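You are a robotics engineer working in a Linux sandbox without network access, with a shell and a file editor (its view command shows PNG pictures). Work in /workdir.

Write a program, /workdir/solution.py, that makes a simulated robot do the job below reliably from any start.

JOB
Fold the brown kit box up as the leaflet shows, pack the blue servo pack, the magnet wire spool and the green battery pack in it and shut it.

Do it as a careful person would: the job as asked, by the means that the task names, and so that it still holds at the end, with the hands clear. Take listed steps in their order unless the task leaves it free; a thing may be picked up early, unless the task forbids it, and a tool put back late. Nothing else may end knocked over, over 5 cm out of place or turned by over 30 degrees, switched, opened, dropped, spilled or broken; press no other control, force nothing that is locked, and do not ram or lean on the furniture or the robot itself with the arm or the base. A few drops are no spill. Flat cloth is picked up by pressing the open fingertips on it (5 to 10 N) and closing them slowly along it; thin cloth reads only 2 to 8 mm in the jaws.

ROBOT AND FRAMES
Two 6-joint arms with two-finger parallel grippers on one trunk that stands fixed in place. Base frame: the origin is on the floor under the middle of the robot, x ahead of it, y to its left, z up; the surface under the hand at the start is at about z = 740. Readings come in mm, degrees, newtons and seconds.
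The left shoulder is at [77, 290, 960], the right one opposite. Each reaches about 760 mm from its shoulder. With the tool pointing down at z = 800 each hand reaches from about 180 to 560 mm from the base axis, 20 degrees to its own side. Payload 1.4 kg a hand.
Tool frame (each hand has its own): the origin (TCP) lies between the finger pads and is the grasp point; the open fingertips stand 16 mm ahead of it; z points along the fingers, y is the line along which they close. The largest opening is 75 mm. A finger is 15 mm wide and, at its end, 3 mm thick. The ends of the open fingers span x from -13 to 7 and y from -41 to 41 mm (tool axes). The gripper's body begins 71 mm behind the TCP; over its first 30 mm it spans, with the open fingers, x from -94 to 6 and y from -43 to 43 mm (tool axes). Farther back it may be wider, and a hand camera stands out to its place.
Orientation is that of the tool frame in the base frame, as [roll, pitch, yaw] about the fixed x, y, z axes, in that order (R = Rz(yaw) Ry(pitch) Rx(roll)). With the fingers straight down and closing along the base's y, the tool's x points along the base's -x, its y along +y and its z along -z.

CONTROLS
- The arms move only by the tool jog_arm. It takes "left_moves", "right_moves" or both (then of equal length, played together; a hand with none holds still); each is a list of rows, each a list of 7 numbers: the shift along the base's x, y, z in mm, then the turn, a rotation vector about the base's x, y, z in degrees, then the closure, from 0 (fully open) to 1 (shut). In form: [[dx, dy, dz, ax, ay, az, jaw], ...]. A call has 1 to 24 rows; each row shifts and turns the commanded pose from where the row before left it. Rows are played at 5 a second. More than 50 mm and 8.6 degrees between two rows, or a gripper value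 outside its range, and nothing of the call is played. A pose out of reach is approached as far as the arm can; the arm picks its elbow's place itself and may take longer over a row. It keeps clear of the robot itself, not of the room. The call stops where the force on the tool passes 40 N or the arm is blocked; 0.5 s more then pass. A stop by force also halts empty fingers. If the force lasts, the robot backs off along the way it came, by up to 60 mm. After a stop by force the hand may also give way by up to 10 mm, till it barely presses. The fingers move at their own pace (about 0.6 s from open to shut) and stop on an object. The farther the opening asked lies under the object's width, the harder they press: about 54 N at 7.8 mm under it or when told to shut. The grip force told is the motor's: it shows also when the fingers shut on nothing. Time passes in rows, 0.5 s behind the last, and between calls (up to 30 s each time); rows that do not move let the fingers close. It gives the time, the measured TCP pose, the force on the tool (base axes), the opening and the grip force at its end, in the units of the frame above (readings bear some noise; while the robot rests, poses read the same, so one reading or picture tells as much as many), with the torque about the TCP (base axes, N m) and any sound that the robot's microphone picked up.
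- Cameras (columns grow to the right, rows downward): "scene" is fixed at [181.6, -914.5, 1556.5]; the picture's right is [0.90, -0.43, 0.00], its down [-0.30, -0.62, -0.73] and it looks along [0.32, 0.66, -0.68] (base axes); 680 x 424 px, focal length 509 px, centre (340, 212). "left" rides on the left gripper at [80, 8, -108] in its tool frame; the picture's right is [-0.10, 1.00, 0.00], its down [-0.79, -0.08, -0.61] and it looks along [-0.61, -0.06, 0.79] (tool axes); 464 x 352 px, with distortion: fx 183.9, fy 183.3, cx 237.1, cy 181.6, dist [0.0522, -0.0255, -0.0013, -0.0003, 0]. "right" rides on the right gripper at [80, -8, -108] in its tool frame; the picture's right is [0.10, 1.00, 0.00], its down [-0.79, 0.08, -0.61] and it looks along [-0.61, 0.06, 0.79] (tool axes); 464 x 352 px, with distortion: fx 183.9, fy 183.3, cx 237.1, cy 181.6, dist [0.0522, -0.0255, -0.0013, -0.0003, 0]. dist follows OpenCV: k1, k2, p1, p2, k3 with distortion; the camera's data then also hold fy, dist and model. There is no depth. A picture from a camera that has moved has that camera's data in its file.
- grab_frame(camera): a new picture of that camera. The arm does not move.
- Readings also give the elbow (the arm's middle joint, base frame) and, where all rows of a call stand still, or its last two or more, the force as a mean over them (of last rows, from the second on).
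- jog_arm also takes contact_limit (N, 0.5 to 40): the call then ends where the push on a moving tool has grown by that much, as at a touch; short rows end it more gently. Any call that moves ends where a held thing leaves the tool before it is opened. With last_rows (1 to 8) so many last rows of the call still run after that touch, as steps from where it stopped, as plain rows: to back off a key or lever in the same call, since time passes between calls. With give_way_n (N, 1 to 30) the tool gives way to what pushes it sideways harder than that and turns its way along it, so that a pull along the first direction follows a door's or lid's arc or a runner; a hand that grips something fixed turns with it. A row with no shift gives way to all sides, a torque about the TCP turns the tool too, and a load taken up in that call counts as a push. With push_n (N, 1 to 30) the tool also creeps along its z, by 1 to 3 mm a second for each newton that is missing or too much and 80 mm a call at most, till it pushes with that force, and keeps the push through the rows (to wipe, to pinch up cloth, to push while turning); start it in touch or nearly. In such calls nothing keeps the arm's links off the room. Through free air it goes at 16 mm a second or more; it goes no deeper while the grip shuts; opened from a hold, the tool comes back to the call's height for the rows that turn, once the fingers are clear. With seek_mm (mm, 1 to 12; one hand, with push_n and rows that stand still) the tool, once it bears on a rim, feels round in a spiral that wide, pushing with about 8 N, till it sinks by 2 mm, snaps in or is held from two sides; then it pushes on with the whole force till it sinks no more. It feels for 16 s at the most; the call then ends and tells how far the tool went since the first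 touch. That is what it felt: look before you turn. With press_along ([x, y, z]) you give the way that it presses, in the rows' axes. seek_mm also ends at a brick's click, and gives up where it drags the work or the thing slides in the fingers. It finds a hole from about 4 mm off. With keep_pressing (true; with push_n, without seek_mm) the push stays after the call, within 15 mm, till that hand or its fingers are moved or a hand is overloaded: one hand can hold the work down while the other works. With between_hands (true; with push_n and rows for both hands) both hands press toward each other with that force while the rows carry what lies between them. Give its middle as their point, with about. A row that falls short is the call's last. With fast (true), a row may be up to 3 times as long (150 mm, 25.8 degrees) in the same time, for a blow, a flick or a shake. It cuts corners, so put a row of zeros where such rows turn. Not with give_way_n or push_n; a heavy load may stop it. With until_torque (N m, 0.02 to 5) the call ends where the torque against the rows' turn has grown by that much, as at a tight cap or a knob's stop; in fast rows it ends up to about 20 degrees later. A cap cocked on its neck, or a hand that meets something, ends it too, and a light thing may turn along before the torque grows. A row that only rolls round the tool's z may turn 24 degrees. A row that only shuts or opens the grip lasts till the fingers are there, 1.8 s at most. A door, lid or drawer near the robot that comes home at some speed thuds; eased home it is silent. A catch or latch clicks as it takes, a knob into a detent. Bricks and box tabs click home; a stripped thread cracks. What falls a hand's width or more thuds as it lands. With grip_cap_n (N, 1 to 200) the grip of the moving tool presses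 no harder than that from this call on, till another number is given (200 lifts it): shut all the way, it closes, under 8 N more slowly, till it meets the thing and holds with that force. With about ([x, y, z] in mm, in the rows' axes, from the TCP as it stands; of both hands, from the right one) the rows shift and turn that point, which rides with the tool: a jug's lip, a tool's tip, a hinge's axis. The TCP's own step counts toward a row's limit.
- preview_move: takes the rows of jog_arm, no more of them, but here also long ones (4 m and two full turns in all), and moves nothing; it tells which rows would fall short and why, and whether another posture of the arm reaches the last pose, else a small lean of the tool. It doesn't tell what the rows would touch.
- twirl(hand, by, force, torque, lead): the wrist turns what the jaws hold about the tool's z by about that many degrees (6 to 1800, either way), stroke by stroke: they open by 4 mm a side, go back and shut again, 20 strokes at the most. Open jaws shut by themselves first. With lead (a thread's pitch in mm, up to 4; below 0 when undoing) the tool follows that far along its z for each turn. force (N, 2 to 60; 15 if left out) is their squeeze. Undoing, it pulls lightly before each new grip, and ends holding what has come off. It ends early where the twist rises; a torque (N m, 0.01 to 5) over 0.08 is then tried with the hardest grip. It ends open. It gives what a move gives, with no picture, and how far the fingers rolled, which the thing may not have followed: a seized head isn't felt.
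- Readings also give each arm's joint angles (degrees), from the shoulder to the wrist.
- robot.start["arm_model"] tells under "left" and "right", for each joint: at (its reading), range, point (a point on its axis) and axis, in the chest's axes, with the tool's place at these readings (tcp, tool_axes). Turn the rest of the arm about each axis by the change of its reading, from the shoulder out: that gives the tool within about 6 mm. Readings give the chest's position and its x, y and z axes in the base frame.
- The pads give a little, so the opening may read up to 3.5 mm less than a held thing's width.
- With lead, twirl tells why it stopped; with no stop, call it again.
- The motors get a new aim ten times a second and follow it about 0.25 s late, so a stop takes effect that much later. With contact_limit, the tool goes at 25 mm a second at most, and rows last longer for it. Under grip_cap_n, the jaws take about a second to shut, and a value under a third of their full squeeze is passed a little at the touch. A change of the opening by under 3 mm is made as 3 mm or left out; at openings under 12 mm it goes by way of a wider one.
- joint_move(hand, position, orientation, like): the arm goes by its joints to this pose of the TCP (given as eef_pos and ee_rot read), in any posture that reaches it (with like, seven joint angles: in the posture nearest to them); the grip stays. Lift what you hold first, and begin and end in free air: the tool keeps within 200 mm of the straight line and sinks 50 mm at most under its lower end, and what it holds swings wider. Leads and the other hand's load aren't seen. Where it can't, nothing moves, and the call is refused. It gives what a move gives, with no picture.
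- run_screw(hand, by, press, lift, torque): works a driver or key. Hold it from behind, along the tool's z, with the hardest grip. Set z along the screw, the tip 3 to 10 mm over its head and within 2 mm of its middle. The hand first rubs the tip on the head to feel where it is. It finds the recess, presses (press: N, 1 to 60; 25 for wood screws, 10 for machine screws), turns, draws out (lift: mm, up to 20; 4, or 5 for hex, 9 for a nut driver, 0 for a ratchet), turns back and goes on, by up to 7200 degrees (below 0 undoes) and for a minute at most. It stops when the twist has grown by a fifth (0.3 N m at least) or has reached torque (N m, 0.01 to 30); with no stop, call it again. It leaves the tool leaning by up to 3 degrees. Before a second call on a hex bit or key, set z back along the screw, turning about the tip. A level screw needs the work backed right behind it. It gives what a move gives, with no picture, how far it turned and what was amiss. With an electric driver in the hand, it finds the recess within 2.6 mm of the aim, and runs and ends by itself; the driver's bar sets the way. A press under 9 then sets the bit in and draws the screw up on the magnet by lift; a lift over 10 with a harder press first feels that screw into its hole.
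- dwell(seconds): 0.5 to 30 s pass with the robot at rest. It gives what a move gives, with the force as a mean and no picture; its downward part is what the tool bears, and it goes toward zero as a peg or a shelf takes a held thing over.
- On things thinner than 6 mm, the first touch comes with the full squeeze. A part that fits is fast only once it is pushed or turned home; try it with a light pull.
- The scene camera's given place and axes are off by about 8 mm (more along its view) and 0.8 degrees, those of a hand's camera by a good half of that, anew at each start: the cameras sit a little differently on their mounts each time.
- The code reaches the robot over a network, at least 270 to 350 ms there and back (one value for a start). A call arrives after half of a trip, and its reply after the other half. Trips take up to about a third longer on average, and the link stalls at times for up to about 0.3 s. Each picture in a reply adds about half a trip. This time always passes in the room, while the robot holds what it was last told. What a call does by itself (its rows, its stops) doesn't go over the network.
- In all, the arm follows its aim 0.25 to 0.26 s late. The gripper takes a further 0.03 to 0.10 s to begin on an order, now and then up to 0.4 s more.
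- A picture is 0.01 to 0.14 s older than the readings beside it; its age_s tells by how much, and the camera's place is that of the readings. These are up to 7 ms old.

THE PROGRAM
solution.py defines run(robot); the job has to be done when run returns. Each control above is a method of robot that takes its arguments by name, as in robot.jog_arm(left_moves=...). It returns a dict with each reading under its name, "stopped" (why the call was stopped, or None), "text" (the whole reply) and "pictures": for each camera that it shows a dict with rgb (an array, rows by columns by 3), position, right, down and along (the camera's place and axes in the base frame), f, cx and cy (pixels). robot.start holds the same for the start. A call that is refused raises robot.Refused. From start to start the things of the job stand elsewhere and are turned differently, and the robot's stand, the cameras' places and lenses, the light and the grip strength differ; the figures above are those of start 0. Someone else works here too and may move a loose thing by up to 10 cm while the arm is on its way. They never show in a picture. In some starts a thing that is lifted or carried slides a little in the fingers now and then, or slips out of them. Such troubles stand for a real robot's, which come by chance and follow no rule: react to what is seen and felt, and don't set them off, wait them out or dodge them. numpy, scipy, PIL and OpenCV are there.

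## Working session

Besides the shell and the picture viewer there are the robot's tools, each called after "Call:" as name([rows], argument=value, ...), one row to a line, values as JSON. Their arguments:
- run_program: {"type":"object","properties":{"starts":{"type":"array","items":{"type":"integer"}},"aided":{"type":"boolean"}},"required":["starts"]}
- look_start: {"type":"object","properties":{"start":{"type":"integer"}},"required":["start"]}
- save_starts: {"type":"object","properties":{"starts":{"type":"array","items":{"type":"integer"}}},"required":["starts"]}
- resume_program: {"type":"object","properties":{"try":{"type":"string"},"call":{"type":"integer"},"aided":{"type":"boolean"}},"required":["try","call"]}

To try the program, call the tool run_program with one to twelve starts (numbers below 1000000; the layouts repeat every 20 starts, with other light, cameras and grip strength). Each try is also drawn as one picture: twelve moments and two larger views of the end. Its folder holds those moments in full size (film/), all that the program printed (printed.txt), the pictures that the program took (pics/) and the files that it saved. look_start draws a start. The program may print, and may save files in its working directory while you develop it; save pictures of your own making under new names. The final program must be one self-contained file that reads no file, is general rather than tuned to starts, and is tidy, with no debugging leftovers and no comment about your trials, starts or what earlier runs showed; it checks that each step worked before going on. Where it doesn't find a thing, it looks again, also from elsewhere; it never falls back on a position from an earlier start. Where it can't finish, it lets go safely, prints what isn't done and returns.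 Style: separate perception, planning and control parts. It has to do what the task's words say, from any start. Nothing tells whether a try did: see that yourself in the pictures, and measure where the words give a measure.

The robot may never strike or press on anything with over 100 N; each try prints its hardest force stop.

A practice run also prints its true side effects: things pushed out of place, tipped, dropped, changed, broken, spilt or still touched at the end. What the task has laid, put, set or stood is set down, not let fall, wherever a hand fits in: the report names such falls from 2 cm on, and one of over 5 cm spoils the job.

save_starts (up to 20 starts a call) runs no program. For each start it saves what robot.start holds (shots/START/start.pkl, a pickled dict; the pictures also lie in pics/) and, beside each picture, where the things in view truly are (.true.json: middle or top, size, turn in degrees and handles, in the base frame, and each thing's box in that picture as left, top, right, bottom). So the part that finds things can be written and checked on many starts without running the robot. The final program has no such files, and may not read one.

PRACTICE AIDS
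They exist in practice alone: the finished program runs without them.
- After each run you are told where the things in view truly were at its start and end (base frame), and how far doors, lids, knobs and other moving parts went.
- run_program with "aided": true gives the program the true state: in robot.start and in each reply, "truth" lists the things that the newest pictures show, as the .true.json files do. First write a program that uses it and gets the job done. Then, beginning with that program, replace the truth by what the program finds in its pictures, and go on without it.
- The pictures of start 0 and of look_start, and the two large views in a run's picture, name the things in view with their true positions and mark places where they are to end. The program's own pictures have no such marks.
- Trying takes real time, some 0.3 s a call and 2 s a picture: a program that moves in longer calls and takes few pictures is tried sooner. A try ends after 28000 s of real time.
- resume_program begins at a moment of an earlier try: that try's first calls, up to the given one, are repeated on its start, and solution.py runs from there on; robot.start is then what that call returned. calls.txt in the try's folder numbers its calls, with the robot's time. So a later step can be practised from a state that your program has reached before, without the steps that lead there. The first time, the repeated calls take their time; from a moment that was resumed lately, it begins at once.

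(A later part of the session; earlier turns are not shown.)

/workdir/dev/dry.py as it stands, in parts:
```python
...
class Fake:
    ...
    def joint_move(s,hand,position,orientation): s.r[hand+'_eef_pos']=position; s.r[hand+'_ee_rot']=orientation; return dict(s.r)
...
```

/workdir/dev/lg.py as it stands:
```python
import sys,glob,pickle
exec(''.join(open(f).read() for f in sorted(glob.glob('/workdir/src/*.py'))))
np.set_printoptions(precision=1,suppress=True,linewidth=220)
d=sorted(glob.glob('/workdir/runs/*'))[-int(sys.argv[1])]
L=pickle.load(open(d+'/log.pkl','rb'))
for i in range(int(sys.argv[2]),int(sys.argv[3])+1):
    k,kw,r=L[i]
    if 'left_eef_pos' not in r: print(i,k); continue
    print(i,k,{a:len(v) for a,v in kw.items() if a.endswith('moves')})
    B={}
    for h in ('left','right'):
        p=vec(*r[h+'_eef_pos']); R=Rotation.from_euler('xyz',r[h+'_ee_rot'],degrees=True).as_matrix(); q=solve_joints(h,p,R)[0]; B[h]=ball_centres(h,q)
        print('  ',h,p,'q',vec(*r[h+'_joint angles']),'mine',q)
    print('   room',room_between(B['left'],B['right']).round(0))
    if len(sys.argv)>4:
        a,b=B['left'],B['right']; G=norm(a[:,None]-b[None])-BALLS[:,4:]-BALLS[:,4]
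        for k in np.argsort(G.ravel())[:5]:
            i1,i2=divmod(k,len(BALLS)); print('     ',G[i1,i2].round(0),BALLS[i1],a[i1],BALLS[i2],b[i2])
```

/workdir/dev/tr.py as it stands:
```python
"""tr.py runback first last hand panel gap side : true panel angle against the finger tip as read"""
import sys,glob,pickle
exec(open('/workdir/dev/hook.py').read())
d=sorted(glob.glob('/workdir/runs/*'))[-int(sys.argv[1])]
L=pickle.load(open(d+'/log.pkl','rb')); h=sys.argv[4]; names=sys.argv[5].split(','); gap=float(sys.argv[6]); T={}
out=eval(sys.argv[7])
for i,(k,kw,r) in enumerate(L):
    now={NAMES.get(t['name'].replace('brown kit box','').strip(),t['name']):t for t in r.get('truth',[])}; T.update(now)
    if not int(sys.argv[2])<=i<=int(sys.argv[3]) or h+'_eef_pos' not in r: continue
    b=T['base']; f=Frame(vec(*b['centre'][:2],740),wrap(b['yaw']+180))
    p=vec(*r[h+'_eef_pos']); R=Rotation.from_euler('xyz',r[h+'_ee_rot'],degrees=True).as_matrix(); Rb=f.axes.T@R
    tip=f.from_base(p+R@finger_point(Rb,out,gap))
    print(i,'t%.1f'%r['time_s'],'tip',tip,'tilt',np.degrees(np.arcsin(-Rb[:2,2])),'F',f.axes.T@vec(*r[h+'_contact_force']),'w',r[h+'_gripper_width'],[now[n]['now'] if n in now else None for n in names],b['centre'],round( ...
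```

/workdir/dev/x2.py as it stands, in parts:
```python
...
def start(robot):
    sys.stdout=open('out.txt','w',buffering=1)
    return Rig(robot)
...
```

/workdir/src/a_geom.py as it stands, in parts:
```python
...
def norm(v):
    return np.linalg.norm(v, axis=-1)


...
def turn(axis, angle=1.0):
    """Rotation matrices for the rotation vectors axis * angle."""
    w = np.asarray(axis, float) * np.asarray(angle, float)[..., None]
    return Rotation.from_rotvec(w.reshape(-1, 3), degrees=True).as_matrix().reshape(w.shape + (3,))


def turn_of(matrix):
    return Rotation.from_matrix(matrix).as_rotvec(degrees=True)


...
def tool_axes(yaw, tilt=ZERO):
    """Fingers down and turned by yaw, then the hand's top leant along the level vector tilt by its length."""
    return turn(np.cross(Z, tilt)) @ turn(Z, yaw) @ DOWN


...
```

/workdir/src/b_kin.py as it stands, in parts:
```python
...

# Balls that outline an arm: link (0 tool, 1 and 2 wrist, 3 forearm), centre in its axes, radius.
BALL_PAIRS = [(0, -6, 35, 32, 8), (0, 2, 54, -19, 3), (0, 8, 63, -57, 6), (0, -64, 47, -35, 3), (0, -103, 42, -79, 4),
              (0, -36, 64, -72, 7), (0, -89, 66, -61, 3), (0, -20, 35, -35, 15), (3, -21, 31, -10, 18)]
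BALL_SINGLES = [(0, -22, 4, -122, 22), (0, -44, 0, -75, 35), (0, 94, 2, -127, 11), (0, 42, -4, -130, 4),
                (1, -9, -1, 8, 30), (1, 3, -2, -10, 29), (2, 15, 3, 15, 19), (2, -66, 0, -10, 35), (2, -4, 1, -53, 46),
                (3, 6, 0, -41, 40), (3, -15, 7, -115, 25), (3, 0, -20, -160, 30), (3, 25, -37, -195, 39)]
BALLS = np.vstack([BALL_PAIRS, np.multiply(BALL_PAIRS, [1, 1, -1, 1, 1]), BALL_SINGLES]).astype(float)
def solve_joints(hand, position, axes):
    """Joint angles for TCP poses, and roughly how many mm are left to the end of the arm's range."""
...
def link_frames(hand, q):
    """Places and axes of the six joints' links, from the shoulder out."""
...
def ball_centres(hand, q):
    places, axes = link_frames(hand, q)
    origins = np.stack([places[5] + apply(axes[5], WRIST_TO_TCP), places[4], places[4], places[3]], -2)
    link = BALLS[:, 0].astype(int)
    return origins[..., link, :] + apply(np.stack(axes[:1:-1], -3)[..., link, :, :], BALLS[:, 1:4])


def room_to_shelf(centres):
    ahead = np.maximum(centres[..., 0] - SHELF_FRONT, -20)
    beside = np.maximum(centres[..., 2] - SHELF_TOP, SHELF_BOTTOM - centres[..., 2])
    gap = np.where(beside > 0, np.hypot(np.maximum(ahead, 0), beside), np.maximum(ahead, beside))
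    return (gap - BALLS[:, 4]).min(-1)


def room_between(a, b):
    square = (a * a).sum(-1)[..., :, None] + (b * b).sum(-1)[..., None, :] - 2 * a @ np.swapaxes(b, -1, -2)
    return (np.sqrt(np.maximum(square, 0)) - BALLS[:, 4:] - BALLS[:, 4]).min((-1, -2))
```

```bash
cd /workdir && ./o | cut -c1-260
```

```text
l [-0.  -0.3 -0. ] yaw-89 tilt[-3.  -0.8] room23 | r [-3.1  4.6  2.7] yaw135 tilt[-16.6 -11.8] room23
22 10 8 20 seat [130.9  -3.7  -1. ] [11.2 -0.9  8.7] T8.3 7.5/9.5 N9:8.8(13) N7:9.8(4) N5:0.0(6) B(370,62,741)1/0 
36 10 25 20 seat [127.5   0.2  -8. ] [ 9.7  1.1 25.1] T8.3 8.5/10.1 N9:8.7(12) N7:8.9(11) N5:9.7(4) N3.5:0.0(4) B(370,62,741)1/0 
51 3 8 20 seat [129.4   5.2  -1.3] [10.6  1.4 10.1] T8.3 7.9/8.8 N9:8.1(8) N7:8.3(8) N5:8.6(9) N3.5:8.8(5) N2:9.0(4) B(370,62,741)1/0 fs=9
53 NOTE [('stopped in row 16 (left hand)', 'the arm was blocked (hand on something outside); the commanded pose is now the measured one')]
3 25 20 stopped in row 16 (left hand): the arm was blocked (hand on something outside); the commanded pose is now the measured one
58 -4 8 20 seat [126.    1.1   4.2] [ 8.1  1.1 12.3] T3.5 0.0/4.5 B(369,62,741)1/0 
60 NOTE [('stopped in row 16 (left hand)', 'the arm was blocked (hand on something outside); the commanded pose is now the measured one')]
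-4 25 20 stopped in row 16 (left hand): the arm was blocked (hand on something outside); the commanded pose is now the measured one
63 NOTE [('left hand out of reach, approached as far as the arm can', 'row 4 (row 4: the arm would meet the other arm; short by 4.0 mm and 2.0 degrees)')]
64 NOTE [('left hand out of reach, approached as far as the arm can', 'row 2 (row 2: the arm would meet the other arm; short by 7.0 mm and 1.0 degrees)'), ('the left forearm leant on something, up to 8 N', '')]
65 NOTE [('left hand out of reach, approached as far as the arm can', 'row 1 (row 1: the arm would meet the other arm; short by 15.0 mm and 1.0 degrees)'), ('the left forearm leant on something, up to 12 N', '')]
66 NOTE [('the left forearm leant on something, up to 7 N', '')]
67 NOTE [('the left forearm leant on something, up to 8 N', '')]
76 10 8 0 seat [143.5   1.3  31.7] [-4.7  3.   0. ] T9.1 0.0/55.4 N9:0.0(4) N7:0.0(7) N5:0.0(5) N3.5:0.0(7) N2:0.0(0) B(371,60,741)1/0 
77 NOTE [('left hand out of reach, approached as far as the arm can', 'row 3 (row 3: the arm would meet the other arm; short by 14.0 mm and 0.0 degrees)'), ('the left forearm leant on something, up to 24 N', ''), ('stopped in row 4 (right hand)', 'the force on
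10 8 0 stopped in row 4 (right hand): the force on the tool passed its limit at 40 N (the readings are from after the stop) (forearm on the other arm); the commanded pose is now the measured one
ABORT Stopped('the left hand finds no way to its place')
end 129.7
```

```bash
cd /workdir && python dev/lg.py 1 62 67 | grep -e room -e jog; python dev/lg.py 1 64 64 x | tail -5;  python dev/lg.py 1 38 41 | grep room; python dev/lg.py 1 57 58 | grep room; python dev/tr.py 1 52 61 left fs 48 X
```

```text
62 jog_arm {'left_moves': 5}
   room 44.0
63 jog_arm {'left_moves': 18}
   room 28.0
64 jog_arm {'left_moves': 3}
   room 31.0
65 jog_arm {'left_moves': 3}
   room 31.0
66 jog_arm {'left_moves': 2}
   room 32.0
67 jog_arm {'left_moves': 2}
   room 29.0
      31.0 [   3.   25.  -37. -195.   39.] [ 322.9   99.1 1057.4] [  3. -21. -31. -10.  18.] [ 293.5   35.9 1003.8]
      34.0 [   3.   25.  -37. -195.   39.] [ 322.9   99.1 1057.4] [  2.  -4.   1. -53.  46.] [265.6  51.5 964.8]
      41.0 [  0. -89. -66. -61.   3.] [437.9 -27.9 889.9] [   0.   94.    2. -127.   11.] [383.4 -25.6 887.1]
      41.0 [   3.   25.  -37. -195.   39.] [ 322.9   99.1 1057.4] [  3.   6.   0. -41.  40.] [ 246.5   17.1 1013.3]
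      42.0 [   3.   25.  -37. -195.   39.] [ 322.9   99.1 1057.4] [  2. -66.   0. -10.  35.] [303.2 113.6 944.2]
   room 27.0
   room 24.0
   room 23.0
   room 23.0
   room 16.0
   room 3.0
52 t84.8 tip [152.1 -11.6  25. ] tilt [ 1.8 21. ] F [-4.7  1.9  1.5] w 48.0 [0.3] [370.0, 62.0, 741.0] 0
53 t89.4 tip [138.6  -6.8   2.7] tilt [ 1.4 21.1] F [-0.6  0.4  4.9] w 48.0 [0.0] [370.0, 62.0, 741.0] 0
54 t90.5 tip [140.1  -6.7   4. ] tilt [ 1.2 21.2] F [-1.9  1.3  0.2] w 48.0 [0.0] [370.0, 62.0, 741.0] 0
55 t92.3 tip [145.4  -5.5  83.9] tilt [ 3.6 19.7] F [ 1.5 -1.  -1.2] w 48.0 [0.0] [370.0, 62.0, 741.0] 0
56 t96.4 tip [125.9  -4.9   5.2] tilt [-3.1 19.9] F [ 8.1  1.1 12.3] w 47.2 [0.0] [369.0, 62.0, 741.0] 0
57 t97.9 tip [114.4  -5.1   4.2] tilt [-0.9 19.8] F [ 5.6 -0.1  8. ] w 47.8 [-0.0] [369.0, 62.0, 741.0] 0
58 t99.1 tip [81.1 -5.3  5.5] tilt [ 1.6 19.3] F [ 6.3 -1.6  0.4] w 48.4 [0.0] [369.0, 62.0, 741.0] 0
59 t100.8 tip [150.2  -9.9  22. ] tilt [-4.3 21. ] F [-5.6  3.6  1.6] w 48.0 [0.0] [369.0, 62.0, 741.0] 0
60 t105.3 tip [141.   -7.1   9. ] tilt [-5.6 21.5] F [1.1 0.4 5.2] w 47.8 [0.0] [369.0, 62.0, 741.0] 0
61 t106.3 tip [142.4  -6.6  10.1] tilt [-5.8 21.5] F [ 1.7 -0.2  1.5] w 48.0 [0.0] [369.0, 62.0, 741.0] 0
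```

```bash
cd /workdir && ls runs/028_start15/film runs/028_start15/pics; cat dev/csamp.py | head -70; sed -n 1,60p dev/cfit3.py
```

```text
runs/028_start15/film:
00_0s.png
01_8s.png
02_22s.png
03_34s.png
04_46s.png
05_56s.png
06_67s.png
07_77s.png
08_89s.png
09_105s.png
10_117s.png
11_130s.png

runs/028_start15/pics:
000_left.json
000_left.png
000_right.json
000_right.png
000_scene.json
000_scene.png
006_scene.json
006_scene.png
013_left.json
013_left.png
from cm import *
from x2 import tool,A
import pickle,sys
rng=np.random.default_rng(int(sys.argv[1])); E=expand(B0)
P0={'left':(A(330,260,900),D),'right':(A(330,-260,900),D)}
def st(h,p,R):
    q,ok=K[h].ik(p,R); return balls(E,h,q),ok
def lerp(a,b,t): return a[0]+(b[0]-a[0])*t, vr(rv(b[1]@a[1].T)*t)@a[1]
def free(a,b,m):
    for t in np.linspace(0,1,7)[1:]:
        (CL,o1),(CR,o2)=[st(h,*lerp(a[h],b[h],t)) for h in H]
        if not(o1 and o2) or pair(E,CL,CR).min()<m or min(shelf(E,CL).min(),shelf(E,CR).min())<m: return False
    return True
def rp(h,p):
    s=1 if h=='left' else -1
    R=tool(rng.uniform(-125,35)*s,rng.uniform(0,40),s*90+rng.uniform(-130,130)); return p-R@[0,0,16],R
out=[]; N=int(sys.argv[2])
while len(out)<N:
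    body=len(out)%5==0
    if body:
        h=H[rng.integers(2)]; T=dict(P0); T[h]=rp(h,A(rng.uniform(160,330),rng.uniform(-200,200),rng.uniform(690,830)))
        T[H[h=='left']]=(P0[H[h=='left']][0]*[1,1.2,1],D)
    else:
        c=A(rng.uniform(300,430),rng.uniform(-120,130),0); a=np.radians(rng.uniform(-20,200)); d=A(np.cos(a),np.sin(a),0)*rng.uniform(20,110)
        T={'left':rp('left',c+d+[0,0,rng.uniform(690,810)]),'right':rp('right',c-d+[0,0,rng.uniform(690,810)])}; h=H[rng.integers(2)]
    (CL,o1),(CR,o2)=[st(x,*T[x]) for x in H]
    if not(o1 and o2): continue
    if body:
        dd=shelf(E,CL if h=='left' else CR); 
        if not -35<dd.min()<-22: continue
        n=A(1,0,rng.uniform(-.2,.5)); n/=np.linalg.norm(n)
    else:
        dd=pair(E,CL,CR)
        if not -40<dd.min()<-25 or min(shelf(E,CL).min(),shelf(E,CR).min())<20: continue
        i,j=np.unravel_index(dd.argmin(),dd.shape); n=CL[i]-CR[j]; n=n/np.linalg.norm(n)*(1 if h=='left' else -1)
    S=dict(T); S[h]=(T[h][0]+n*66,T[h][1])
    V={x:(S[x][0]+[0,(50 if x=='left' else -50),50],S[x][1]) if not body or x==h else S[x] for x in H}
    if not(free(P0,V,22) and free(V,S,18)): continue
    if not st(h,*lerp(S[h],T[h],.5))[1]: continue
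    out.append(dict(V=V,S=S,h=h,step=-n*3.3,body=body,jaw={x:int(rng.integers(2)) for x in H}))
pickle.dump(out,open(f'/workdir/dev/samp{sys.argv[1]}.pkl','wb'))
from cm import *
import pickle,re,glob
from collections import Counter
from scipy.optimize import minimize
S=sum([pickle.load(open(p,'rb')) for p in glob.glob('../runs/025_*/prev.pkl')],[])
Dt=[]; cnt=Counter()
for x in S:
    m=re.findall(r"\(row (\d+): ([^;]*); short by ([\d.]+) mm",x['text'])
    if m:
        row,why,sh=min(m,key=lambda a:int(a[0])); row=int(row); cnt[(why[-12:],row<4)]+=1
        if row<4 or 'meet' not in why or ('body' in why)!=x['body']: continue
        k=row-2.5; ineq=0
    else: k=22; ineq=1; cnt['free']+=1
    T=dict(x['S']); h=x['h']; T[h]=(T[h][0]+x['step']*k,T[h][1])
    Dt.append((x['body'],ineq,h,[frames(a,K[a].ik(*T[a])[0]) for a in H],[x['jaw'][a] for a in H],k))
print(cnt,len(Dt))
body=np.array([d[0] for d in Dt]); ineq=np.array([d[1] for d in Dt])>0; hh=np.array([d[2]=='right' for d in Dt])*1
OO=np.array([[f[0] for f in d[3]] for d in Dt]); RR=np.array([[f[1] for f in d[3]] for d in Dt]); J=np.array([d[4] for d in Dt])
def model(B,ex,grad=False):
    n=len(B); idx=np.r_[np.arange(n),np.where(B[:,5]>0)[0]]; sg=np.r_[np.ones(n),-np.ones(len(idx)-n)]
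    f=B[idx,0].astype(int); c=B[idx,1:4].copy(); c[:,1]*=sg; r=B[idx,4]
    cj=np.zeros((len(Dt),2,len(idx),3)); cj[...,1]=-(sg*B[idx,6])*J[...,None]*37.5
    cc=c+cj*ex[0]
    C=OO[:,:,f]+np.einsum('sanij,sanj->sani',RR[:,:,f],cc)
    dv=C[:,0,:,None]-C[:,1,None]; dn=np.linalg.norm(dv,axis=-1); d=dn-r[:,None]-r[None]
    Cb=C[np.arange(len(Dt)),hh]; dx=np.maximum(Cb[...,0]-ex[1],1e-3); dz=np.maximum(Cb[...,2]-ex[3],0)+np.minimum(Cb[...,2]-ex[2],0); nb=np.hypot(dx,dz); db=nb-r
    return idx,sg,f,cj,dv,dn,d,dx,dz,nb,db
def loss(v,B,tau,v0,reg):
    B=B.copy(); n=len(B); B[:,1:5]=v[:4*n].reshape(n,4); ex=v[4*n:]*[.01,1,1,1]
    idx,sg,f,cj,dv,dn,d,dx,dz,nb,db=model(B,ex)
    w=np.exp(-(d-d.min((1,2),keepdims=True))/tau); w/=w.sum((1,2),keepdims=True); wb=np.exp(-(db-db.min(1,keepdims=True))/tau); wb/=wb.sum(1,keepdims=True)
    e=np.where(body,db.min(1),d.min((1,2))); e=np.where(ineq,np.minimum(e,0),e)
    L=(np.sqrt(e*e+9)*3).sum(); g=3*e/np.sqrt(e*e+9)
    w*=(g*~body)[:,None,None]; wb*=(g*body)[:,None]; u=dv/dn[...,None]*w[...,None]
    gC=np.stack([u.sum(2),-u.sum(1)],1); gC[np.arange(len(Dt)),hh]+=np.stack([dx/nb,0*dx,dz/nb],-1)*wb[...,None]
    gl=np.einsum('sanij,sani->sanj',RR[:,:,f],gC); gc=gl.sum((0,1)); gc[:,1]*=sg; gr=-(w.sum((0,1))+w.sum((0,2))+wb.sum(0))
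    G=np.zeros((n,4)); np.add.at(G,idx,np.c_[gc,gr])
    ge=[(gl*cj).sum()*.01,-(dx/nb*wb).sum(),-(dz/nb*wb*(dz<0)).sum(),-(dz/nb*wb*(dz>0)).sum()]
    return L,np.r_[G.ravel(),ge]+reg*(v-v0),e
B=B0.copy(); v0=np.r_[B[:,1:5].ravel(),50,147,788,864]; v=v0.copy(); m=0; s=0
for it in range(500):
    L,g,e=loss(v,B,4*(1-it/520),v0,.05); m=.8*m+.2*g; s=.95*s+.05*g*g; v-=(1.0*(1-it/520))*m/np.sqrt(s/(1-.95**(it+1))+1)
    if it%100==0 or it==499: print(it,round(L),e[body].std().round(1),e[~body].std().round(1),np.percentile(e[~body],[1,5,50,95,99]).round(1))
B[:,1:5]=v[:4*len(B)].reshape(-1,4); print(B.round().astype(int).tolist(),v[4*len(B):].round())
pickle.dump((B,v[4*len(B):]),open('balls.pkl','wb'))
idx,sg,f,cj,dv,dn,d,dx,dz,nb,db=model(B,v[4*len(B):]*[.01,1,1,1])
who=[np.unravel_index(x.argmin(),x.shape) for x in d[~body]]; print(sorted(Counter(idx[np.array(who).ravel()].tolist()).items()))
```

View /workdir/runs/028_start15/film/10_117s.png

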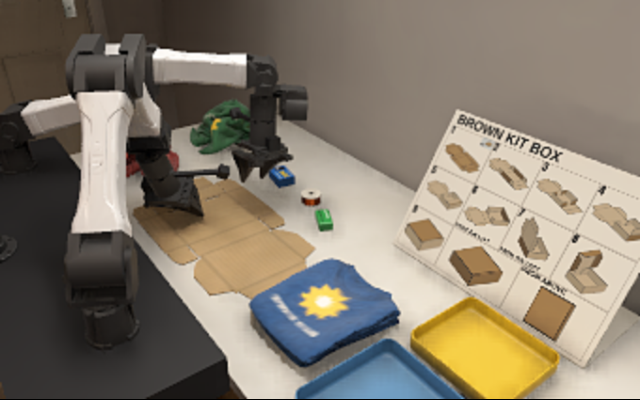

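```bash
cd /workdir && python dev/lg.py 1 65 65; cat runs/028_start15/pics/006_scene.json | head -c 600; python - <<'E'
import pickle
L=pickle.load(open('/workdir/runs/028_start15/log.pkl','rb'))
r=L[65][2]; print(r['left_elbow'],r['right_elbow'],r['time_s'])
E
```

```text
65 jog_arm {'left_moves': 3}
   left [492.9  58.6 817. ] q [ 30.9  75.    0.   21.6  84.8  82.7 -57.2] mine [-30.9  75.1  21.4  84.9   7.4  57.2]
   right [353.9  65.  761.4] q [ 59.5  44.6   0.   99.9  16.7  98.8 -79.5] mine [ 59.5  44.6  99.9  16.6   8.8 -79.5]
   room 31.0
{"position": [-40.3, -905.7, 1396.7], "right": [0.8003, -0.5996, 0.0], "down": [-0.2998, -0.4002, -0.866], "along": [0.5192, 0.6931, -0.5001], "f": 568.9, "cx": 340.0, "cy": 212.0, "age_s": 0.098}[296.2, 159.1, 1028.1] [164.0, -122.9, 1147.8] 112.3
```

```bash
cd /workdir && python - <<'E'
p='src/b_kin.py'; s=open(p).read()
s=s.replace("(3, -21, 31, -10, 18)]","(3, -21, 31, -10, 18),\n              (3, 60, 22, -245, 38), (3, 15, 18, -235, 30)]")
s=s.replace("(3, 6, 0, -41, 40), (3, -15, 7, -115, 25), (3, 0, -20, -160, 30), (3, 25, -37, -195, 39)]","(3, 6, 0, -41, 40), (3, 0, 0, -95, 30), (3, 0, 0, -140, 30), (3, 0, 0, -185, 30),\n                (4, 0, 0, -55, 38), (4, 0, 0, -110, 34), (4, 0, 0, -165, 34)]")
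s=s.replace("places[4], places[4], places[3]], -2)","places[4], places[4], places[3], places[2]], -2)").replace("axes[:1:-1]","axes[:0:-1]").replace("3 forearm)","3 forearm, 4 upper arm)")
open(p,'w').write(s)
E
cat > dev/csamp2.py <<'E'
import sys,glob,pickle
exec(''.join(open(f).read() for f in sorted(glob.glob('/workdir/src/*.py'))))
rng=np.random.default_rng(int(sys.argv[1])); N=int(sys.argv[2]); H=('left','right')
P0={'left':(vec(330,260,900),DOWN),'right':(vec(330,-260,900),DOWN)}
def st(h,p,R):
    q,room=solve_joints(h,p,R); return ball_centres(h,q),room
def lerp(a,b,t): return a[0]+(b[0]-a[0])*t[:,None], turn(turn_of(b[1]@a[1].T),t)@a[1]
def free(a,b,m):
    t=np.linspace(0,1,9)[1:]; (L,o1),(R,o2)=[st(h,*lerp(a[h],b[h],t)) for h in H]
    return min(o1.min(),o2.min())>4 and room_between(L,R).min()>m and min(room_to_shelf(L).min(),room_to_shelf(R).min())>12
def rp(h,p):
    s=1 if h=='left' else -1; a=rng.uniform(0,360)
    R=tool_axes(rng.uniform(-170,45)*s,vec(cos(a),sin(a),0)*rng.uniform(0,38)); return p-R@[0,0,16],R
from collections import Counter
out=[]; cnt=Counter()
while len(out)<N:
    c=vec(rng.uniform(300,470),rng.uniform(-150,150),0); a=rng.uniform(-30,210); d=vec(cos(a),sin(a),0)*rng.uniform(20,120)
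    T={'left':rp('left',c+d+[0,0,rng.uniform(690,830)]),'right':rp('right',c-d+[0,0,rng.uniform(690,830)])}; h=H[rng.integers(2)]
    (L,o1),(R,o2)=[st(x,*T[x]) for x in H]
    if min(o1,o2)<6 or min(room_to_shelf(L),room_to_shelf(R))<15: continue
    G=norm(L[:,None]-R[None])-BALLS[:,4:]-BALLS[:,4]
    if not -45<G.min()<-22: continue
    i,j=np.unravel_index(G.argmin(),G.shape)
    kind=lambda k:(int(BALLS[k,0]),BALLS[k,0]==3 and BALLS[k,3]<-200)
    key=tuple(sorted([kind(i),kind(j)]))
    if cnt[key]>N/7: continue
    n=L[i]-R[j]; n=n/norm(n)*(1 if h=='left' else -1)
    S=dict(T); S[h]=(T[h][0]+n*72,T[h][1])
    V={x:(S[x][0]+[0,(70 if x=='left' else -70),40],S[x][1]) for x in H}
    if not(free(P0,V,22) and free(V,S,20)): continue
    if st(h,*lerp(S[h],T[h],vec(.5)))[1]<4: continue
    cnt[key]+=1; out.append(dict(V=V,S=S,h=h,step=-n*3.6,body=False,jaw={x:0 for x in H}))
print(cnt); pickle.dump(out,open(f'/workdir/dev/samp{sys.argv[1]}.pkl','wb'))
E
(timeout 500 python dev/csamp2.py 3 330 & timeout 500 python dev/csamp2.py 4 330; wait) | cut -c1-900
cat > solution.py <<'E'
exec(open('/workdir/dev/hook.py').read())
def run(robot):
    k=3 if abs(robot.start['left_eef_pos'][1]-pickle.load(open('/workdir/shots/15/start.pkl','rb'))['left_eef_pos'][1])<0.15 else 4
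    P0={'left':(vec(330,260,900),DOWN),'right':(vec(330,-260,900),DOWN)}
    for h in P0: robot.joint_move(hand=h,position=P0[h][0].tolist(),orientation=[180,0,180])
    out=[]
    for s in pickle.load(open(f'/workdir/dev/samp{k}.pkl','rb')):
        rows={}
        for h in P0:
            seq=[P0[h],s['V'][h],s['S'][h]]
            rows[h+'_moves']=[[*map(float,b[0]-a[0]),*map(float,turn_of(b[1]@a[1].T)),0.] for a,b in zip(seq,seq[1:])]+[[*map(float,s['step']*(h==s['h'])),0,0,0,0]]*22
        try: s['text']=robot.preview_move(**rows)['text']; out.append(s)
        except robot.Refused as e: print(e)
    pickle.dump(out,open('prev.pkl','wb'))
E
python -c "
import pickle
for i in (15,3): print(pickle.load(open(f'/workdir/shots/{i}/start.pkl','rb'))['left_eef_pos'])
print(pickle.load(open('/workdir/runs/025_start15/prev.pkl','rb'))[3]['text'][:500])"
```

```text
Counter({((0, np.False_), (2, np.False_)): 48, ((2, np.False_), (2, np.False_)): 48, ((2, np.False_), (3, np.False_)): 48, ((1, np.False_), (2, np.False_)): 48, ((0, np.False_), (0, np.False_)): 48, ((2, np.False_), (3, np.True_)): 29, ((3, np.False_), (3, np.False_)): 25, ((3, np.False_), (3, np.True_)): 17, ((0, np.False_), (1, np.False_)): 11, ((3, np.False_), (4, np.False_)): 2, ((2, np.False_), (4, np.False_)): 2, ((1, np.False_), (3, np.False_)): 2, ((0, np.False_), (3, np.False_)): 2})
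Counter({((2, np.False_), (3, np.False_)): 48, ((2, np.False_), (2, np.False_)): 48, ((0, np.False_), (2, np.False_)): 48, ((1, np.False_), (2, np.False_)): 48, ((0, np.False_), (0, np.False_)): 48, ((2, np.False_), (3, np.True_)): 29, ((3, np.False_), (3, np.False_)): 20, ((0, np.False_), (1, np.False_)): 15, ((3, np.False_), (3, np.True_)): 12, ((2, np.False_), (4, np.False_)): 6, ((0, np.False_), (3, np.False_)): 5, ((1, np.False_), (3, np.False_)): 2, ((3, np.False_), (4, np.False_)): 1})
[304.3, 133.9, 950.7]
[300.2, 151.6, 1018.4]
right hand would fall short: row 15, 16, 17, 18, 19, 20, 21, 22, 23, 24 (row 15: the arm would meet the other arm; short by 4.0 mm and 0.0 degrees; no clear posture reaches the last pose from here; it does with the tool turned by [1.0, 15.0, 3.0] degrees about the base axes)
```

Call:
run_program(starts=[15,3], aided=true)

```text
start 15: the program ran to its end; ended at 120 s after 332 calls; force stops 0; side effects: none; picture: runs/029_start15/film.png
truly, at the start (base frame, mm): brown kit box middle [370.0, 62.0, 741.0], turned -179.0 degrees; blue servo pack middle [599.0, 108.0, 752.0], turned 80.0 degrees; brown kit box inside top [370.0, 60.0, 743.0], turned -179.0 degrees; magnet wire spool middle [598.0, -19.0, 751.0], turned 16.0 degrees; green battery pack middle [564.0, -115.0, 751.0], turned -117.0 degrees; brown kit box right lid wing middle [276.0, -137.0, 741.0], turned to 0.0 degrees (shut 90.0, open 0.0); brown kit box right front ear middle [259.0, 160.0, 741.0], turned to -0.0 degrees (shut 90.0, open 0.0); brown kit box front wall middle [368.0, 161.0, 741.0], turned to -0.0 degrees (shut 90.0, open 0.0); brown kit box lid middle [374.0, -132.0, 741.0], turned to 0.0 degrees (shut 90.0, open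 0.0); brown kit box wall top middle [367.0, 189.0, 741.0], turned to -0.0 degrees (shut 90.0, open 0.0); brown kit box right side middle [261.0, 59.0, 741.0], turned to -0.0 degrees (shut 90.0, open 0.0); brown kit box right back ear middle [264.0, -39.0, 741.0], turned to 0.0 degrees (shut 90.0, open 0.0); brown kit box inner wall middle [367.0, 216.0, 741.0], turned to 0.0 degrees (shut 90.0, open 0.0); brown kit box back wall middle [372.0, -38.0, 741.0], turned to -0.0 degrees (shut 90.0, open 0.0); brown kit box lid flap middle [376.0, -221.0, 741.0], turned to 0.0 degrees (shut 90.0, open 0.0); brown kit box left lid wing middle [472.0, -133.0, 741.0], turned to 0.0 degrees (shut 90.0, open 0.0)
truly, at the end (base frame, mm): brown kit box middle [370.0, 62.0, 741.0], turned -179.0 degrees; blue servo pack middle [599.0, 108.0, 752.0], turned 80.0 degrees; brown kit box inside top [370.0, 60.0, 743.0], turned -179.0 degrees; magnet wire spool middle [598.0, -19.0, 751.0], turned 16.0 degrees; green battery pack middle [564.0, -115.0, 751.0], turned -117.0 degrees; brown kit box inner wall middle [367.0, 216.0, 741.0], turned to 0.0 degrees (shut 90.0, open 0.0); folded blue t-shirt middle [396.0, -350.0, 771.0], turned -89.0 degrees; brown kit box lid flap middle [376.0, -221.0, 741.0], turned to 0.0 degrees (shut 90.0, open 0.0); brown kit box wall top middle [367.0, 189.0, 741.0], turned to -0.0 degrees (shut 90.0, open 0.0); folded blue t-shirt middle [399.0, -346.0, 750.0], turned -91.0 degrees; red t-shirt middle [345.0, 402.0, 775.0], its own corners (two of the hem, then the upper outer ends) [[300.0, 396.0, 743.0], [340.0, 389.0, 741.0], [391.0, 329.0, 741.0], [325.0, 503.0, 741.0]], the middle of its top edge [399.0, 416.0, 747.0], 20% lying open; brown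 kit box front wall middle [368.0, 161.0, 741.0], turned to -0.0 degrees (shut 90.0, open 0.0); brown kit box right front ear middle [259.0, 160.0, 741.0], turned to -0.0 degrees (shut 90.0, open 0.0); brown kit box right lid wing middle [276.0, -137.0, 741.0], turned to 0.0 degrees (shut 90.0, open 0.0); brown kit box lid middle [374.0, -132.0, 741.0], turned to 0.0 degrees (shut 90.0, open 0.0); brown kit box left front ear middle [476.0, 164.0, 741.0], turned to -0.0 degrees (shut 90.0, open 0.0)
truly, parts that move: brown kit box right lid wing turns from 90 (shut) to 0 (open) degrees: 0 at the start, 0 to 0 on the way, 0 at the end; brown kit box right front ear turns from 90 (shut) to 0 (open) degrees: -0 at the start, -0 to -0 on the way, -0 at the end; brown kit box front wall turns from 90 (shut) to 0 (open) degrees: -0 at the start, -0 to -0 on the way, -0 at the end; brown kit box lid turns from 90 (shut) to 0 (open) degrees: 0 at the start, 0 to 0 on the way, 0 at the end; brown kit box wall top turns from 90 (shut) to 0 (open) degrees: -0 at the start, -0 to -0 on the way, -0 at the end; brown kit box right side turns from 90 (shut) to 0 (open) degrees: -0 at the start, -0 to -0 on the way, -0 at the end; brown kit box right back ear turns from 90 (shut) to 0 (open) degrees: 0 at the start, 0 to 0 on the way, 0 at the end; brown kit box inner wall turns from 90 (shut) to 0 (open) degrees: 0 at the start, 0 to 0 on the way, 0 at the end

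start 3: the program ran to its end; ended at 106 s after 332 calls; force stops 0; side effects: none; picture: runs/029_start3/film.png
truly, at the start (base frame, mm): brown kit box middle [342.0, 32.0, 741.0], turned 155.0 degrees; blue servo pack middle [526.0, 123.0, 752.0], turned 157.0 degrees; brown kit box inside top [341.0, 31.0, 743.0], turned 155.0 degrees; magnet wire spool middle [520.0, -8.0, 751.0], turned -102.0 degrees; green battery pack middle [545.0, -137.0, 751.0], turned -77.0 degrees; brown kit box back wall middle [300.0, -58.0, 741.0], turned to -0.0 degrees (shut 90.0, open 0.0); brown kit box lid middle [261.0, -143.0, 741.0], turned to 0.0 degrees (shut 90.0, open 0.0); brown kit box left back ear middle [399.0, -103.0, 741.0], turned to 0.0 degrees (shut 90.0, open 0.0); brown kit box left lid wing middle [349.0, -187.0, 741.0], turned to 0.0 degrees (shut 90.0, open 0.0); brown kit box right back ear middle [202.0, -12.0, 741.0], turned to 0.0 degrees (shut 90.0, open 0.0); brown kit box right lid wing middle [171.0, -105.0, 741.0], turned to 0.0 degrees (shut 90.0, open 0.0); brown kit box left side middle [441.0, -13.0, 741.0], turned to -0.0 degrees (shut 90.0, open 0.0); brown kit box lid flap middle [224.0, -224.0, 741.0], turned to 0.0 degrees (shut 90.0, open 0.0); brown kit box right front ear middle [286.0, 169.0, 741.0], turned to -0.0 degrees (shut 90.0, open 0.0); brown kit box right side middle [243.0, 78.0, 741.0], turned to -0.0 degrees (shut 90.0, open 0.0); brown kit box front wall middle [384.0, 123.0, 741.0], turned to -0.0 degrees (shut 90.0, open 0.0)
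truly, at the end (base frame, mm): brown kit box middle [342.0, 32.0, 741.0], turned 155.0 degrees; blue servo pack middle [526.0, 123.0, 752.0], turned 157.0 degrees; brown kit box inside top [341.0, 31.0, 743.0], turned 155.0 degrees; magnet wire spool middle [520.0, -8.0, 751.0], turned -102.0 degrees; green battery pack middle [545.0, -137.0, 751.0], turned -77.0 degrees; red t-shirt middle [295.0, 352.0, 775.0], its own corners (two of the hem, then the upper outer ends) [[249.0, 346.0, 743.0], [290.0, 339.0, 741.0], [341.0, 279.0, 741.0], [275.0, 453.0, 741.0]], the middle of its top edge [349.0, 366.0, 747.0], 21% lying open; brown kit box left lid wing middle [349.0, -187.0, 741.0], turned to 0.0 degrees (shut 90.0, open 0.0); folded blue t-shirt middle [346.0, -400.0, 771.0], turned -89.0 degrees; brown kit box right front ear middle [286.0, 169.0, 741.0], turned to -0.0 degrees (shut 90.0, open 0.0); brown kit box lid flap middle [224.0, -224.0, 741.0], turned to 0.0 degrees (shut 90.0, open 0.0); brown kit box inner wall middle [407.0, 173.0, 741.0], turned to 0.0 degrees (shut 90.0, open 0.0); folded blue t-shirt middle [349.0, -396.0, 750.0], turned -91.0 degrees; brown kit box lid middle [261.0, -143.0, 741.0], turned to 0.0 degrees (shut 90.0, open 0.0); brown kit box wall top middle [395.0, 148.0, 741.0], turned to -0.0 degrees (shut 90.0, open 0.0); brown kit box front wall middle [384.0, 123.0, 741.0], turned to -0.0 degrees (shut 90.0, open 0.0); brown kit box left back ear middle [399.0, -103.0, 741.0], turned to 0.0 degrees (shut 90.0, open 0.0)
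truly, parts that move: brown kit box back wall turns from 90 (shut) to 0 (open) degrees: -0 at the start, -0 to -0 on the way, -0 at the end; brown kit box lid turns from 90 (shut) to 0 (open) degrees: 0 at the start, 0 to 0 on the way, 0 at the end; brown kit box left back ear turns from 90 (shut) to 0 (open) degrees: 0 at the start, 0 to 0 on the way, 0 at the end; brown kit box left lid wing turns from 90 (shut) to 0 (open) degrees: 0 at the start, 0 to 0 on the way, 0 at the end; brown kit box right back ear turns from 90 (shut) to 0 (open) degrees: 0 at the start, 0 to 0 on the way, 0 at the end; brown kit box right lid wing turns from 90 (shut) to 0 (open) degrees: 0 at the start, 0 to 0 on the way, 0 at the end; brown kit box left side turns from 90 (shut) to 0 (open) degrees: -0 at the start, -0 to -0 on the way, -0 at the end; brown kit box lid flap turns from 90 (shut) to 0 (open) degrees: 0 at the start, 0 to 0 on the way, 0 at the end
```

```bash
cd /workdir && cat > dev/cfit4.py <<'E'
import sys,glob,pickle
exec(''.join(open(f).read() for f in sorted(glob.glob('/workdir/src/*.py'))))
from collections import Counter
H=('left','right'); Dt=[]; cnt=Counter()
def frames(h,p,R):
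    q=solve_joints(h,p,R)[0]; pl,ax=link_frames(h,q)
    return np.array([p,pl[4],pl[4],pl[3],pl[2]]),np.array(ax[:0:-1])
for path in glob.glob('/workdir/runs/*/prev.pkl'):
  for x in pickle.load(open(path,'rb')):
    new='025' not in path
    m=re.findall(r"\(row (\d+): ([^;]*); short by ([\d.]+) mm",x['text'])
    if m:
        row,why,sh=min(m,key=lambda a:int(a[0])); row=int(row); cnt[(new,why[-12:],row<4)]+=1
        if row<4 or 'meet' not in why or ('body' in why)!=x['body']: continue
        k=row-2.5; ineq=0
    else: k=22; ineq=1; cnt[new,'free']+=1
    T=dict(x['S']); h=x['h']; T[h]=(T[h][0]+x['step']*k,T[h][1])
    Dt.append((x['body'],ineq,h,[frames(a,*T[a]) for a in H],new))
print(cnt,len(Dt))
body=np.array([d[0] for d in Dt]); ineq=np.array([d[1] for d in Dt])>0; hh=np.array([d[2]=='right' for d in Dt])*1; new=np.array([d[4] for d in Dt])
OO=np.array([[f[0] for f in d[3]] for d in Dt]); RR=np.array([[f[1] for f in d[3]] for d in Dt])
def loss(v,B,npair,tau,v0,reg,use):
    B=B.copy(); n=len(B); B[:,1:5]=v[:4*n].reshape(n,4); ex=v[4*n:]
    idx=np.r_[np.arange(n),np.arange(npair)]; sg=np.r_[np.ones(n),-np.ones(npair)]
    f=B[idx,0].astype(int); c=B[idx,1:4].copy(); c[:,1]*=sg; r=B[idx,4]
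    C=OO[:,:,f]+np.einsum('sanij,nj->sani',RR[:,:,f],c)
    dv=C[:,0,:,None]-C[:,1,None]; dn=np.linalg.norm(dv,axis=-1); d=dn-r[:,None]-r[None]
    Cb=C[np.arange(len(Dt)),hh]; dx=np.maximum(Cb[...,0]-ex[0],1e-3); dz=np.maximum(Cb[...,2]-ex[2],0)+np.minimum(Cb[...,2]-ex[1],0); nb=np.hypot(dx,dz); db=nb-r
    w=np.exp(-(d-d.min((1,2),keepdims=True))/tau); w/=w.sum((1,2),keepdims=True); wb=np.exp(-(db-db.min(1,keepdims=True))/tau); wb/=wb.sum(1,keepdims=True)
    e=np.where(body,db.min(1),d.min((1,2))); e=np.where(ineq,np.minimum(e,0),e)
    g=3*e/np.sqrt(e*e+25)*use*np.where(e>0,1.5,1)
    w*=(g*~body)[:,None,None]; wb*=(g*body)[:,None]; u=dv/dn[...,None]*w[...,None]
    gC=np.stack([u.sum(2),-u.sum(1)],1); gC[np.arange(len(Dt)),hh]+=np.stack([dx/nb,0*dx,dz/nb],-1)*wb[...,None]
    gl=np.einsum('sanij,sani->sanj',RR[:,:,f],gC); gc=gl.sum((0,1)); gc[:,1]*=sg; gr=-(w.sum((0,1))+w.sum((0,2))+wb.sum(0))
    G=np.zeros((n,4)); np.add.at(G,idx,np.c_[gc,gr])
    ge=[-(dx/nb*wb).sum(),-(dz/nb*wb*(dz<0)).sum(),-(dz/nb*wb*(dz>0)).sum()]
    return np.r_[G.ravel(),ge]+reg*(v-v0),e,d,idx
pairs=list(BALL_PAIRS)+[(2,-70,14,-12,20),(2,-70,0,14,18),(2,-10,22,-62,26),(1,10,10,-20,20)]; B=np.array(pairs+list(BALL_SINGLES)+[(2,-40,0,-35,25),(3,-10,0,20,22),(0,100,0,-105,8),(0,-70,0,-70,18)],float)
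for use in (np.arange(len(Dt))%5>0,np.ones(len(Dt))>0):
  v0=np.r_[B[:,1:5].ravel(),SHELF_FRONT,SHELF_BOTTOM,SHELF_TOP]; v=v0.copy(); m=s=0; N=260
  for it in range(N):
    g,e,d,idx=loss(v,B,len(pairs),4*(1-it/(N+15)),v0,.12,use); m=.8*m+.2*g; s=.95*s+.05*g*g; v-=(1.0*(1-it/N))*m/np.sqrt(s/(1-.95**(it+1))+1)
    if it in(0,N-1):
        for nm,k in (('body',body),('old',~body&~new),('new',new),('test',~use)):
            if k.any(): print(it,nm,k.sum(),np.percentile(e[k],[1,5,50,95,99,100]).round(1))
B[:,1:5]=v[:4*len(B)].reshape(-1,4); R=[tuple(x) for x in B.round().astype(int).tolist()]; print(R[:len(pairs)]); print(R[len(pairs):],v[4*len(B):].round())
who=[np.unravel_index(x.argmin(),x.shape) for x in d[~body]]; print(sorted(Counter(idx[np.array(who).ravel()].tolist()).items()))
for k in np.argsort(-e)[:8]: i,j=np.unravel_index(d[k].argmin(),d[k].shape); print(e[k].round(),body[k],R[idx[i]],R[idx[j]])
E
time python dev/cfit4.py
```

```text
Traceback (most recent call last):
  File "/workdir/dev/cfit4.py", line 14, in <module>
    if row<4 or 'meet' not in why or ('body' in why)!=x['body']: continue
                                                      ~^^^^^^^^
KeyError: 'body'

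real	0m0.586s
user	0m0.681s
sys	0m0.064s
```

```bash
cd /workdir && ls runs/*/prev.pkl; sed -i "s#glob.glob('/workdir/runs/\*/prev.pkl')#glob.glob('/workdir/runs/02[59]*/prev.pkl')#" dev/cfit4.py; time python dev/cfit4.py
```

```text
runs/015_start15/prev.pkl
runs/025_start15/prev.pkl
runs/025_start6/prev.pkl
runs/029_start15/prev.pkl
runs/029_start3/prev.pkl
Counter({(True, 'he other arm', False): 607, (False, 'he other arm', False): 436, (False, 'free'): 245, (False, "robot's body", False): 179, (False, 'he other arm', True): 39, (True, 'free'): 34, (True, 'he other arm', True): 19, (False, "robot's body", True): 1}) 1501
0 body 179 [-8.  -8.  -0.8  3.5  7.1  7.6]
0 old 681 [-23.9 -13.3  -0.1   6.4  11.4  27.3]
0 new 641 [-36.6 -30.4  -0.7  14.8  27.4  34.3]
0 test 301 [-33.1 -15.9   0.   10.5  23.3  27.3]
259 body 179 [-5.9 -4.2 -0.4  3.7  7.   7.6]
259 old 681 [-9.3 -4.4  0.   3.7  6.8 14.6]
259 new 641 [-8.7 -5.1 -0.4  3.9  6.1  9.7]
259 test 301 [-8.2 -4.2  0.   4.5  7.6  9.7]
0 body 179 [-8.  -8.  -0.8  3.5  7.1  7.6]
0 old 681 [-23.9 -13.3  -0.1   6.4  11.4  27.3]
0 new 641 [-36.6 -30.4  -0.7  14.8  27.4  34.3]
259 body 179 [-5.4 -3.7 -0.4  3.2  6.3  8.9]
259 old 681 [-7.7 -4.8  0.   3.6  6.6 15.6]
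259 new 641 [-8.4 -5.3 -0.3  3.8  6.   8.4]
[(0, -5, 40, 29, 6), (0, 6, 51, -29, 6), (0, 1, 60, -66, 5), (0, -54, 55, -28, 3), (0, -95, 14, -101, 3), (0, -52, 63, -76, 3), (0, -91, 59, -59, 5), (0, -21, 30, -23, 6), (3, -15, 27, -12, 21), (3, 63, 21, -242, 37), (3, 15, 42, -215, 40), (2, -84, 20, -4, 12), (2, -68, 0, 11, 29), (2, -9, 19, -71, 29), (1, 10, 7, -23, 17)]
[(0, -16, 7, -115, 17), (0, -44, -2, -92, 10), (0, 95, 2, -125, 8), (0, 39, -4, -127, 4), (1, -3, 1, 12, 30), (1, -4, -1, -15, 29), (2, 11, 0, 32, 21), (2, -67, -1, -21, 31), (2, 0, 0, -58, 46), (3, -2, 0, -32, 43), (3, 0, 0, -89, 35), (3, -1, 9, -135, 28), (3, 0, 0, -185, 30), (4, 3, 0, -54, 45), (4, 2, 1, -110, 36), (4, 0, 0, -165, 34), (2, -39, 0, -29, 31), (3, -13, 1, 6, 32), (0, 90, -4, -107, 2), (0, -89, 8, -62, 8)] [160. 792. 864.]
[(0, 19), (1, 48), (2, 63), (3, 62), (4, 48), (5, 74), (6, 230), (7, 36), (8, 67), (9, 36), (10, 52), (11, 332), (12, 308), (13, 77), (14, 5), (15, 17), (16, 17), (17, 66), (18, 35), (19, 87), (20, 24), (21, 15), (22, 364), (23, 160), (24, 126), (25, 37), (26, 6), (28, 10), (29, 1), (31, 37), (32, 74), (33, 33), (34, 78)]
16.0 False (0, 95, 2, -125, 8) (2, -39, 0, -29, 31)
15.0 False (2, -68, 0, 11, 29) (0, 95, 2, -125, 8)
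9.0 True (0, 1, 60, -66, 5) (0, -5, 40, 29, 6)
9.0 False (2, -67, -1, -21, 31) (3, -2, 0, -32, 43)
8.0 False (2, 0, 0, -58, 46) (3, -2, 0, -32, 43)
8.0 False (0, 95, 2, -125, 8) (2, -9, 19, -71, 29)
8.0 False (2, -68, 0, 11, 29) (0, -91, 59, -59, 5)
8.0 False (2, -67, -1, -21, 31) (0, 90, -4, -107, 2)
real	1m41.069s
user	1m29.862s
sys	0m11.386s
```

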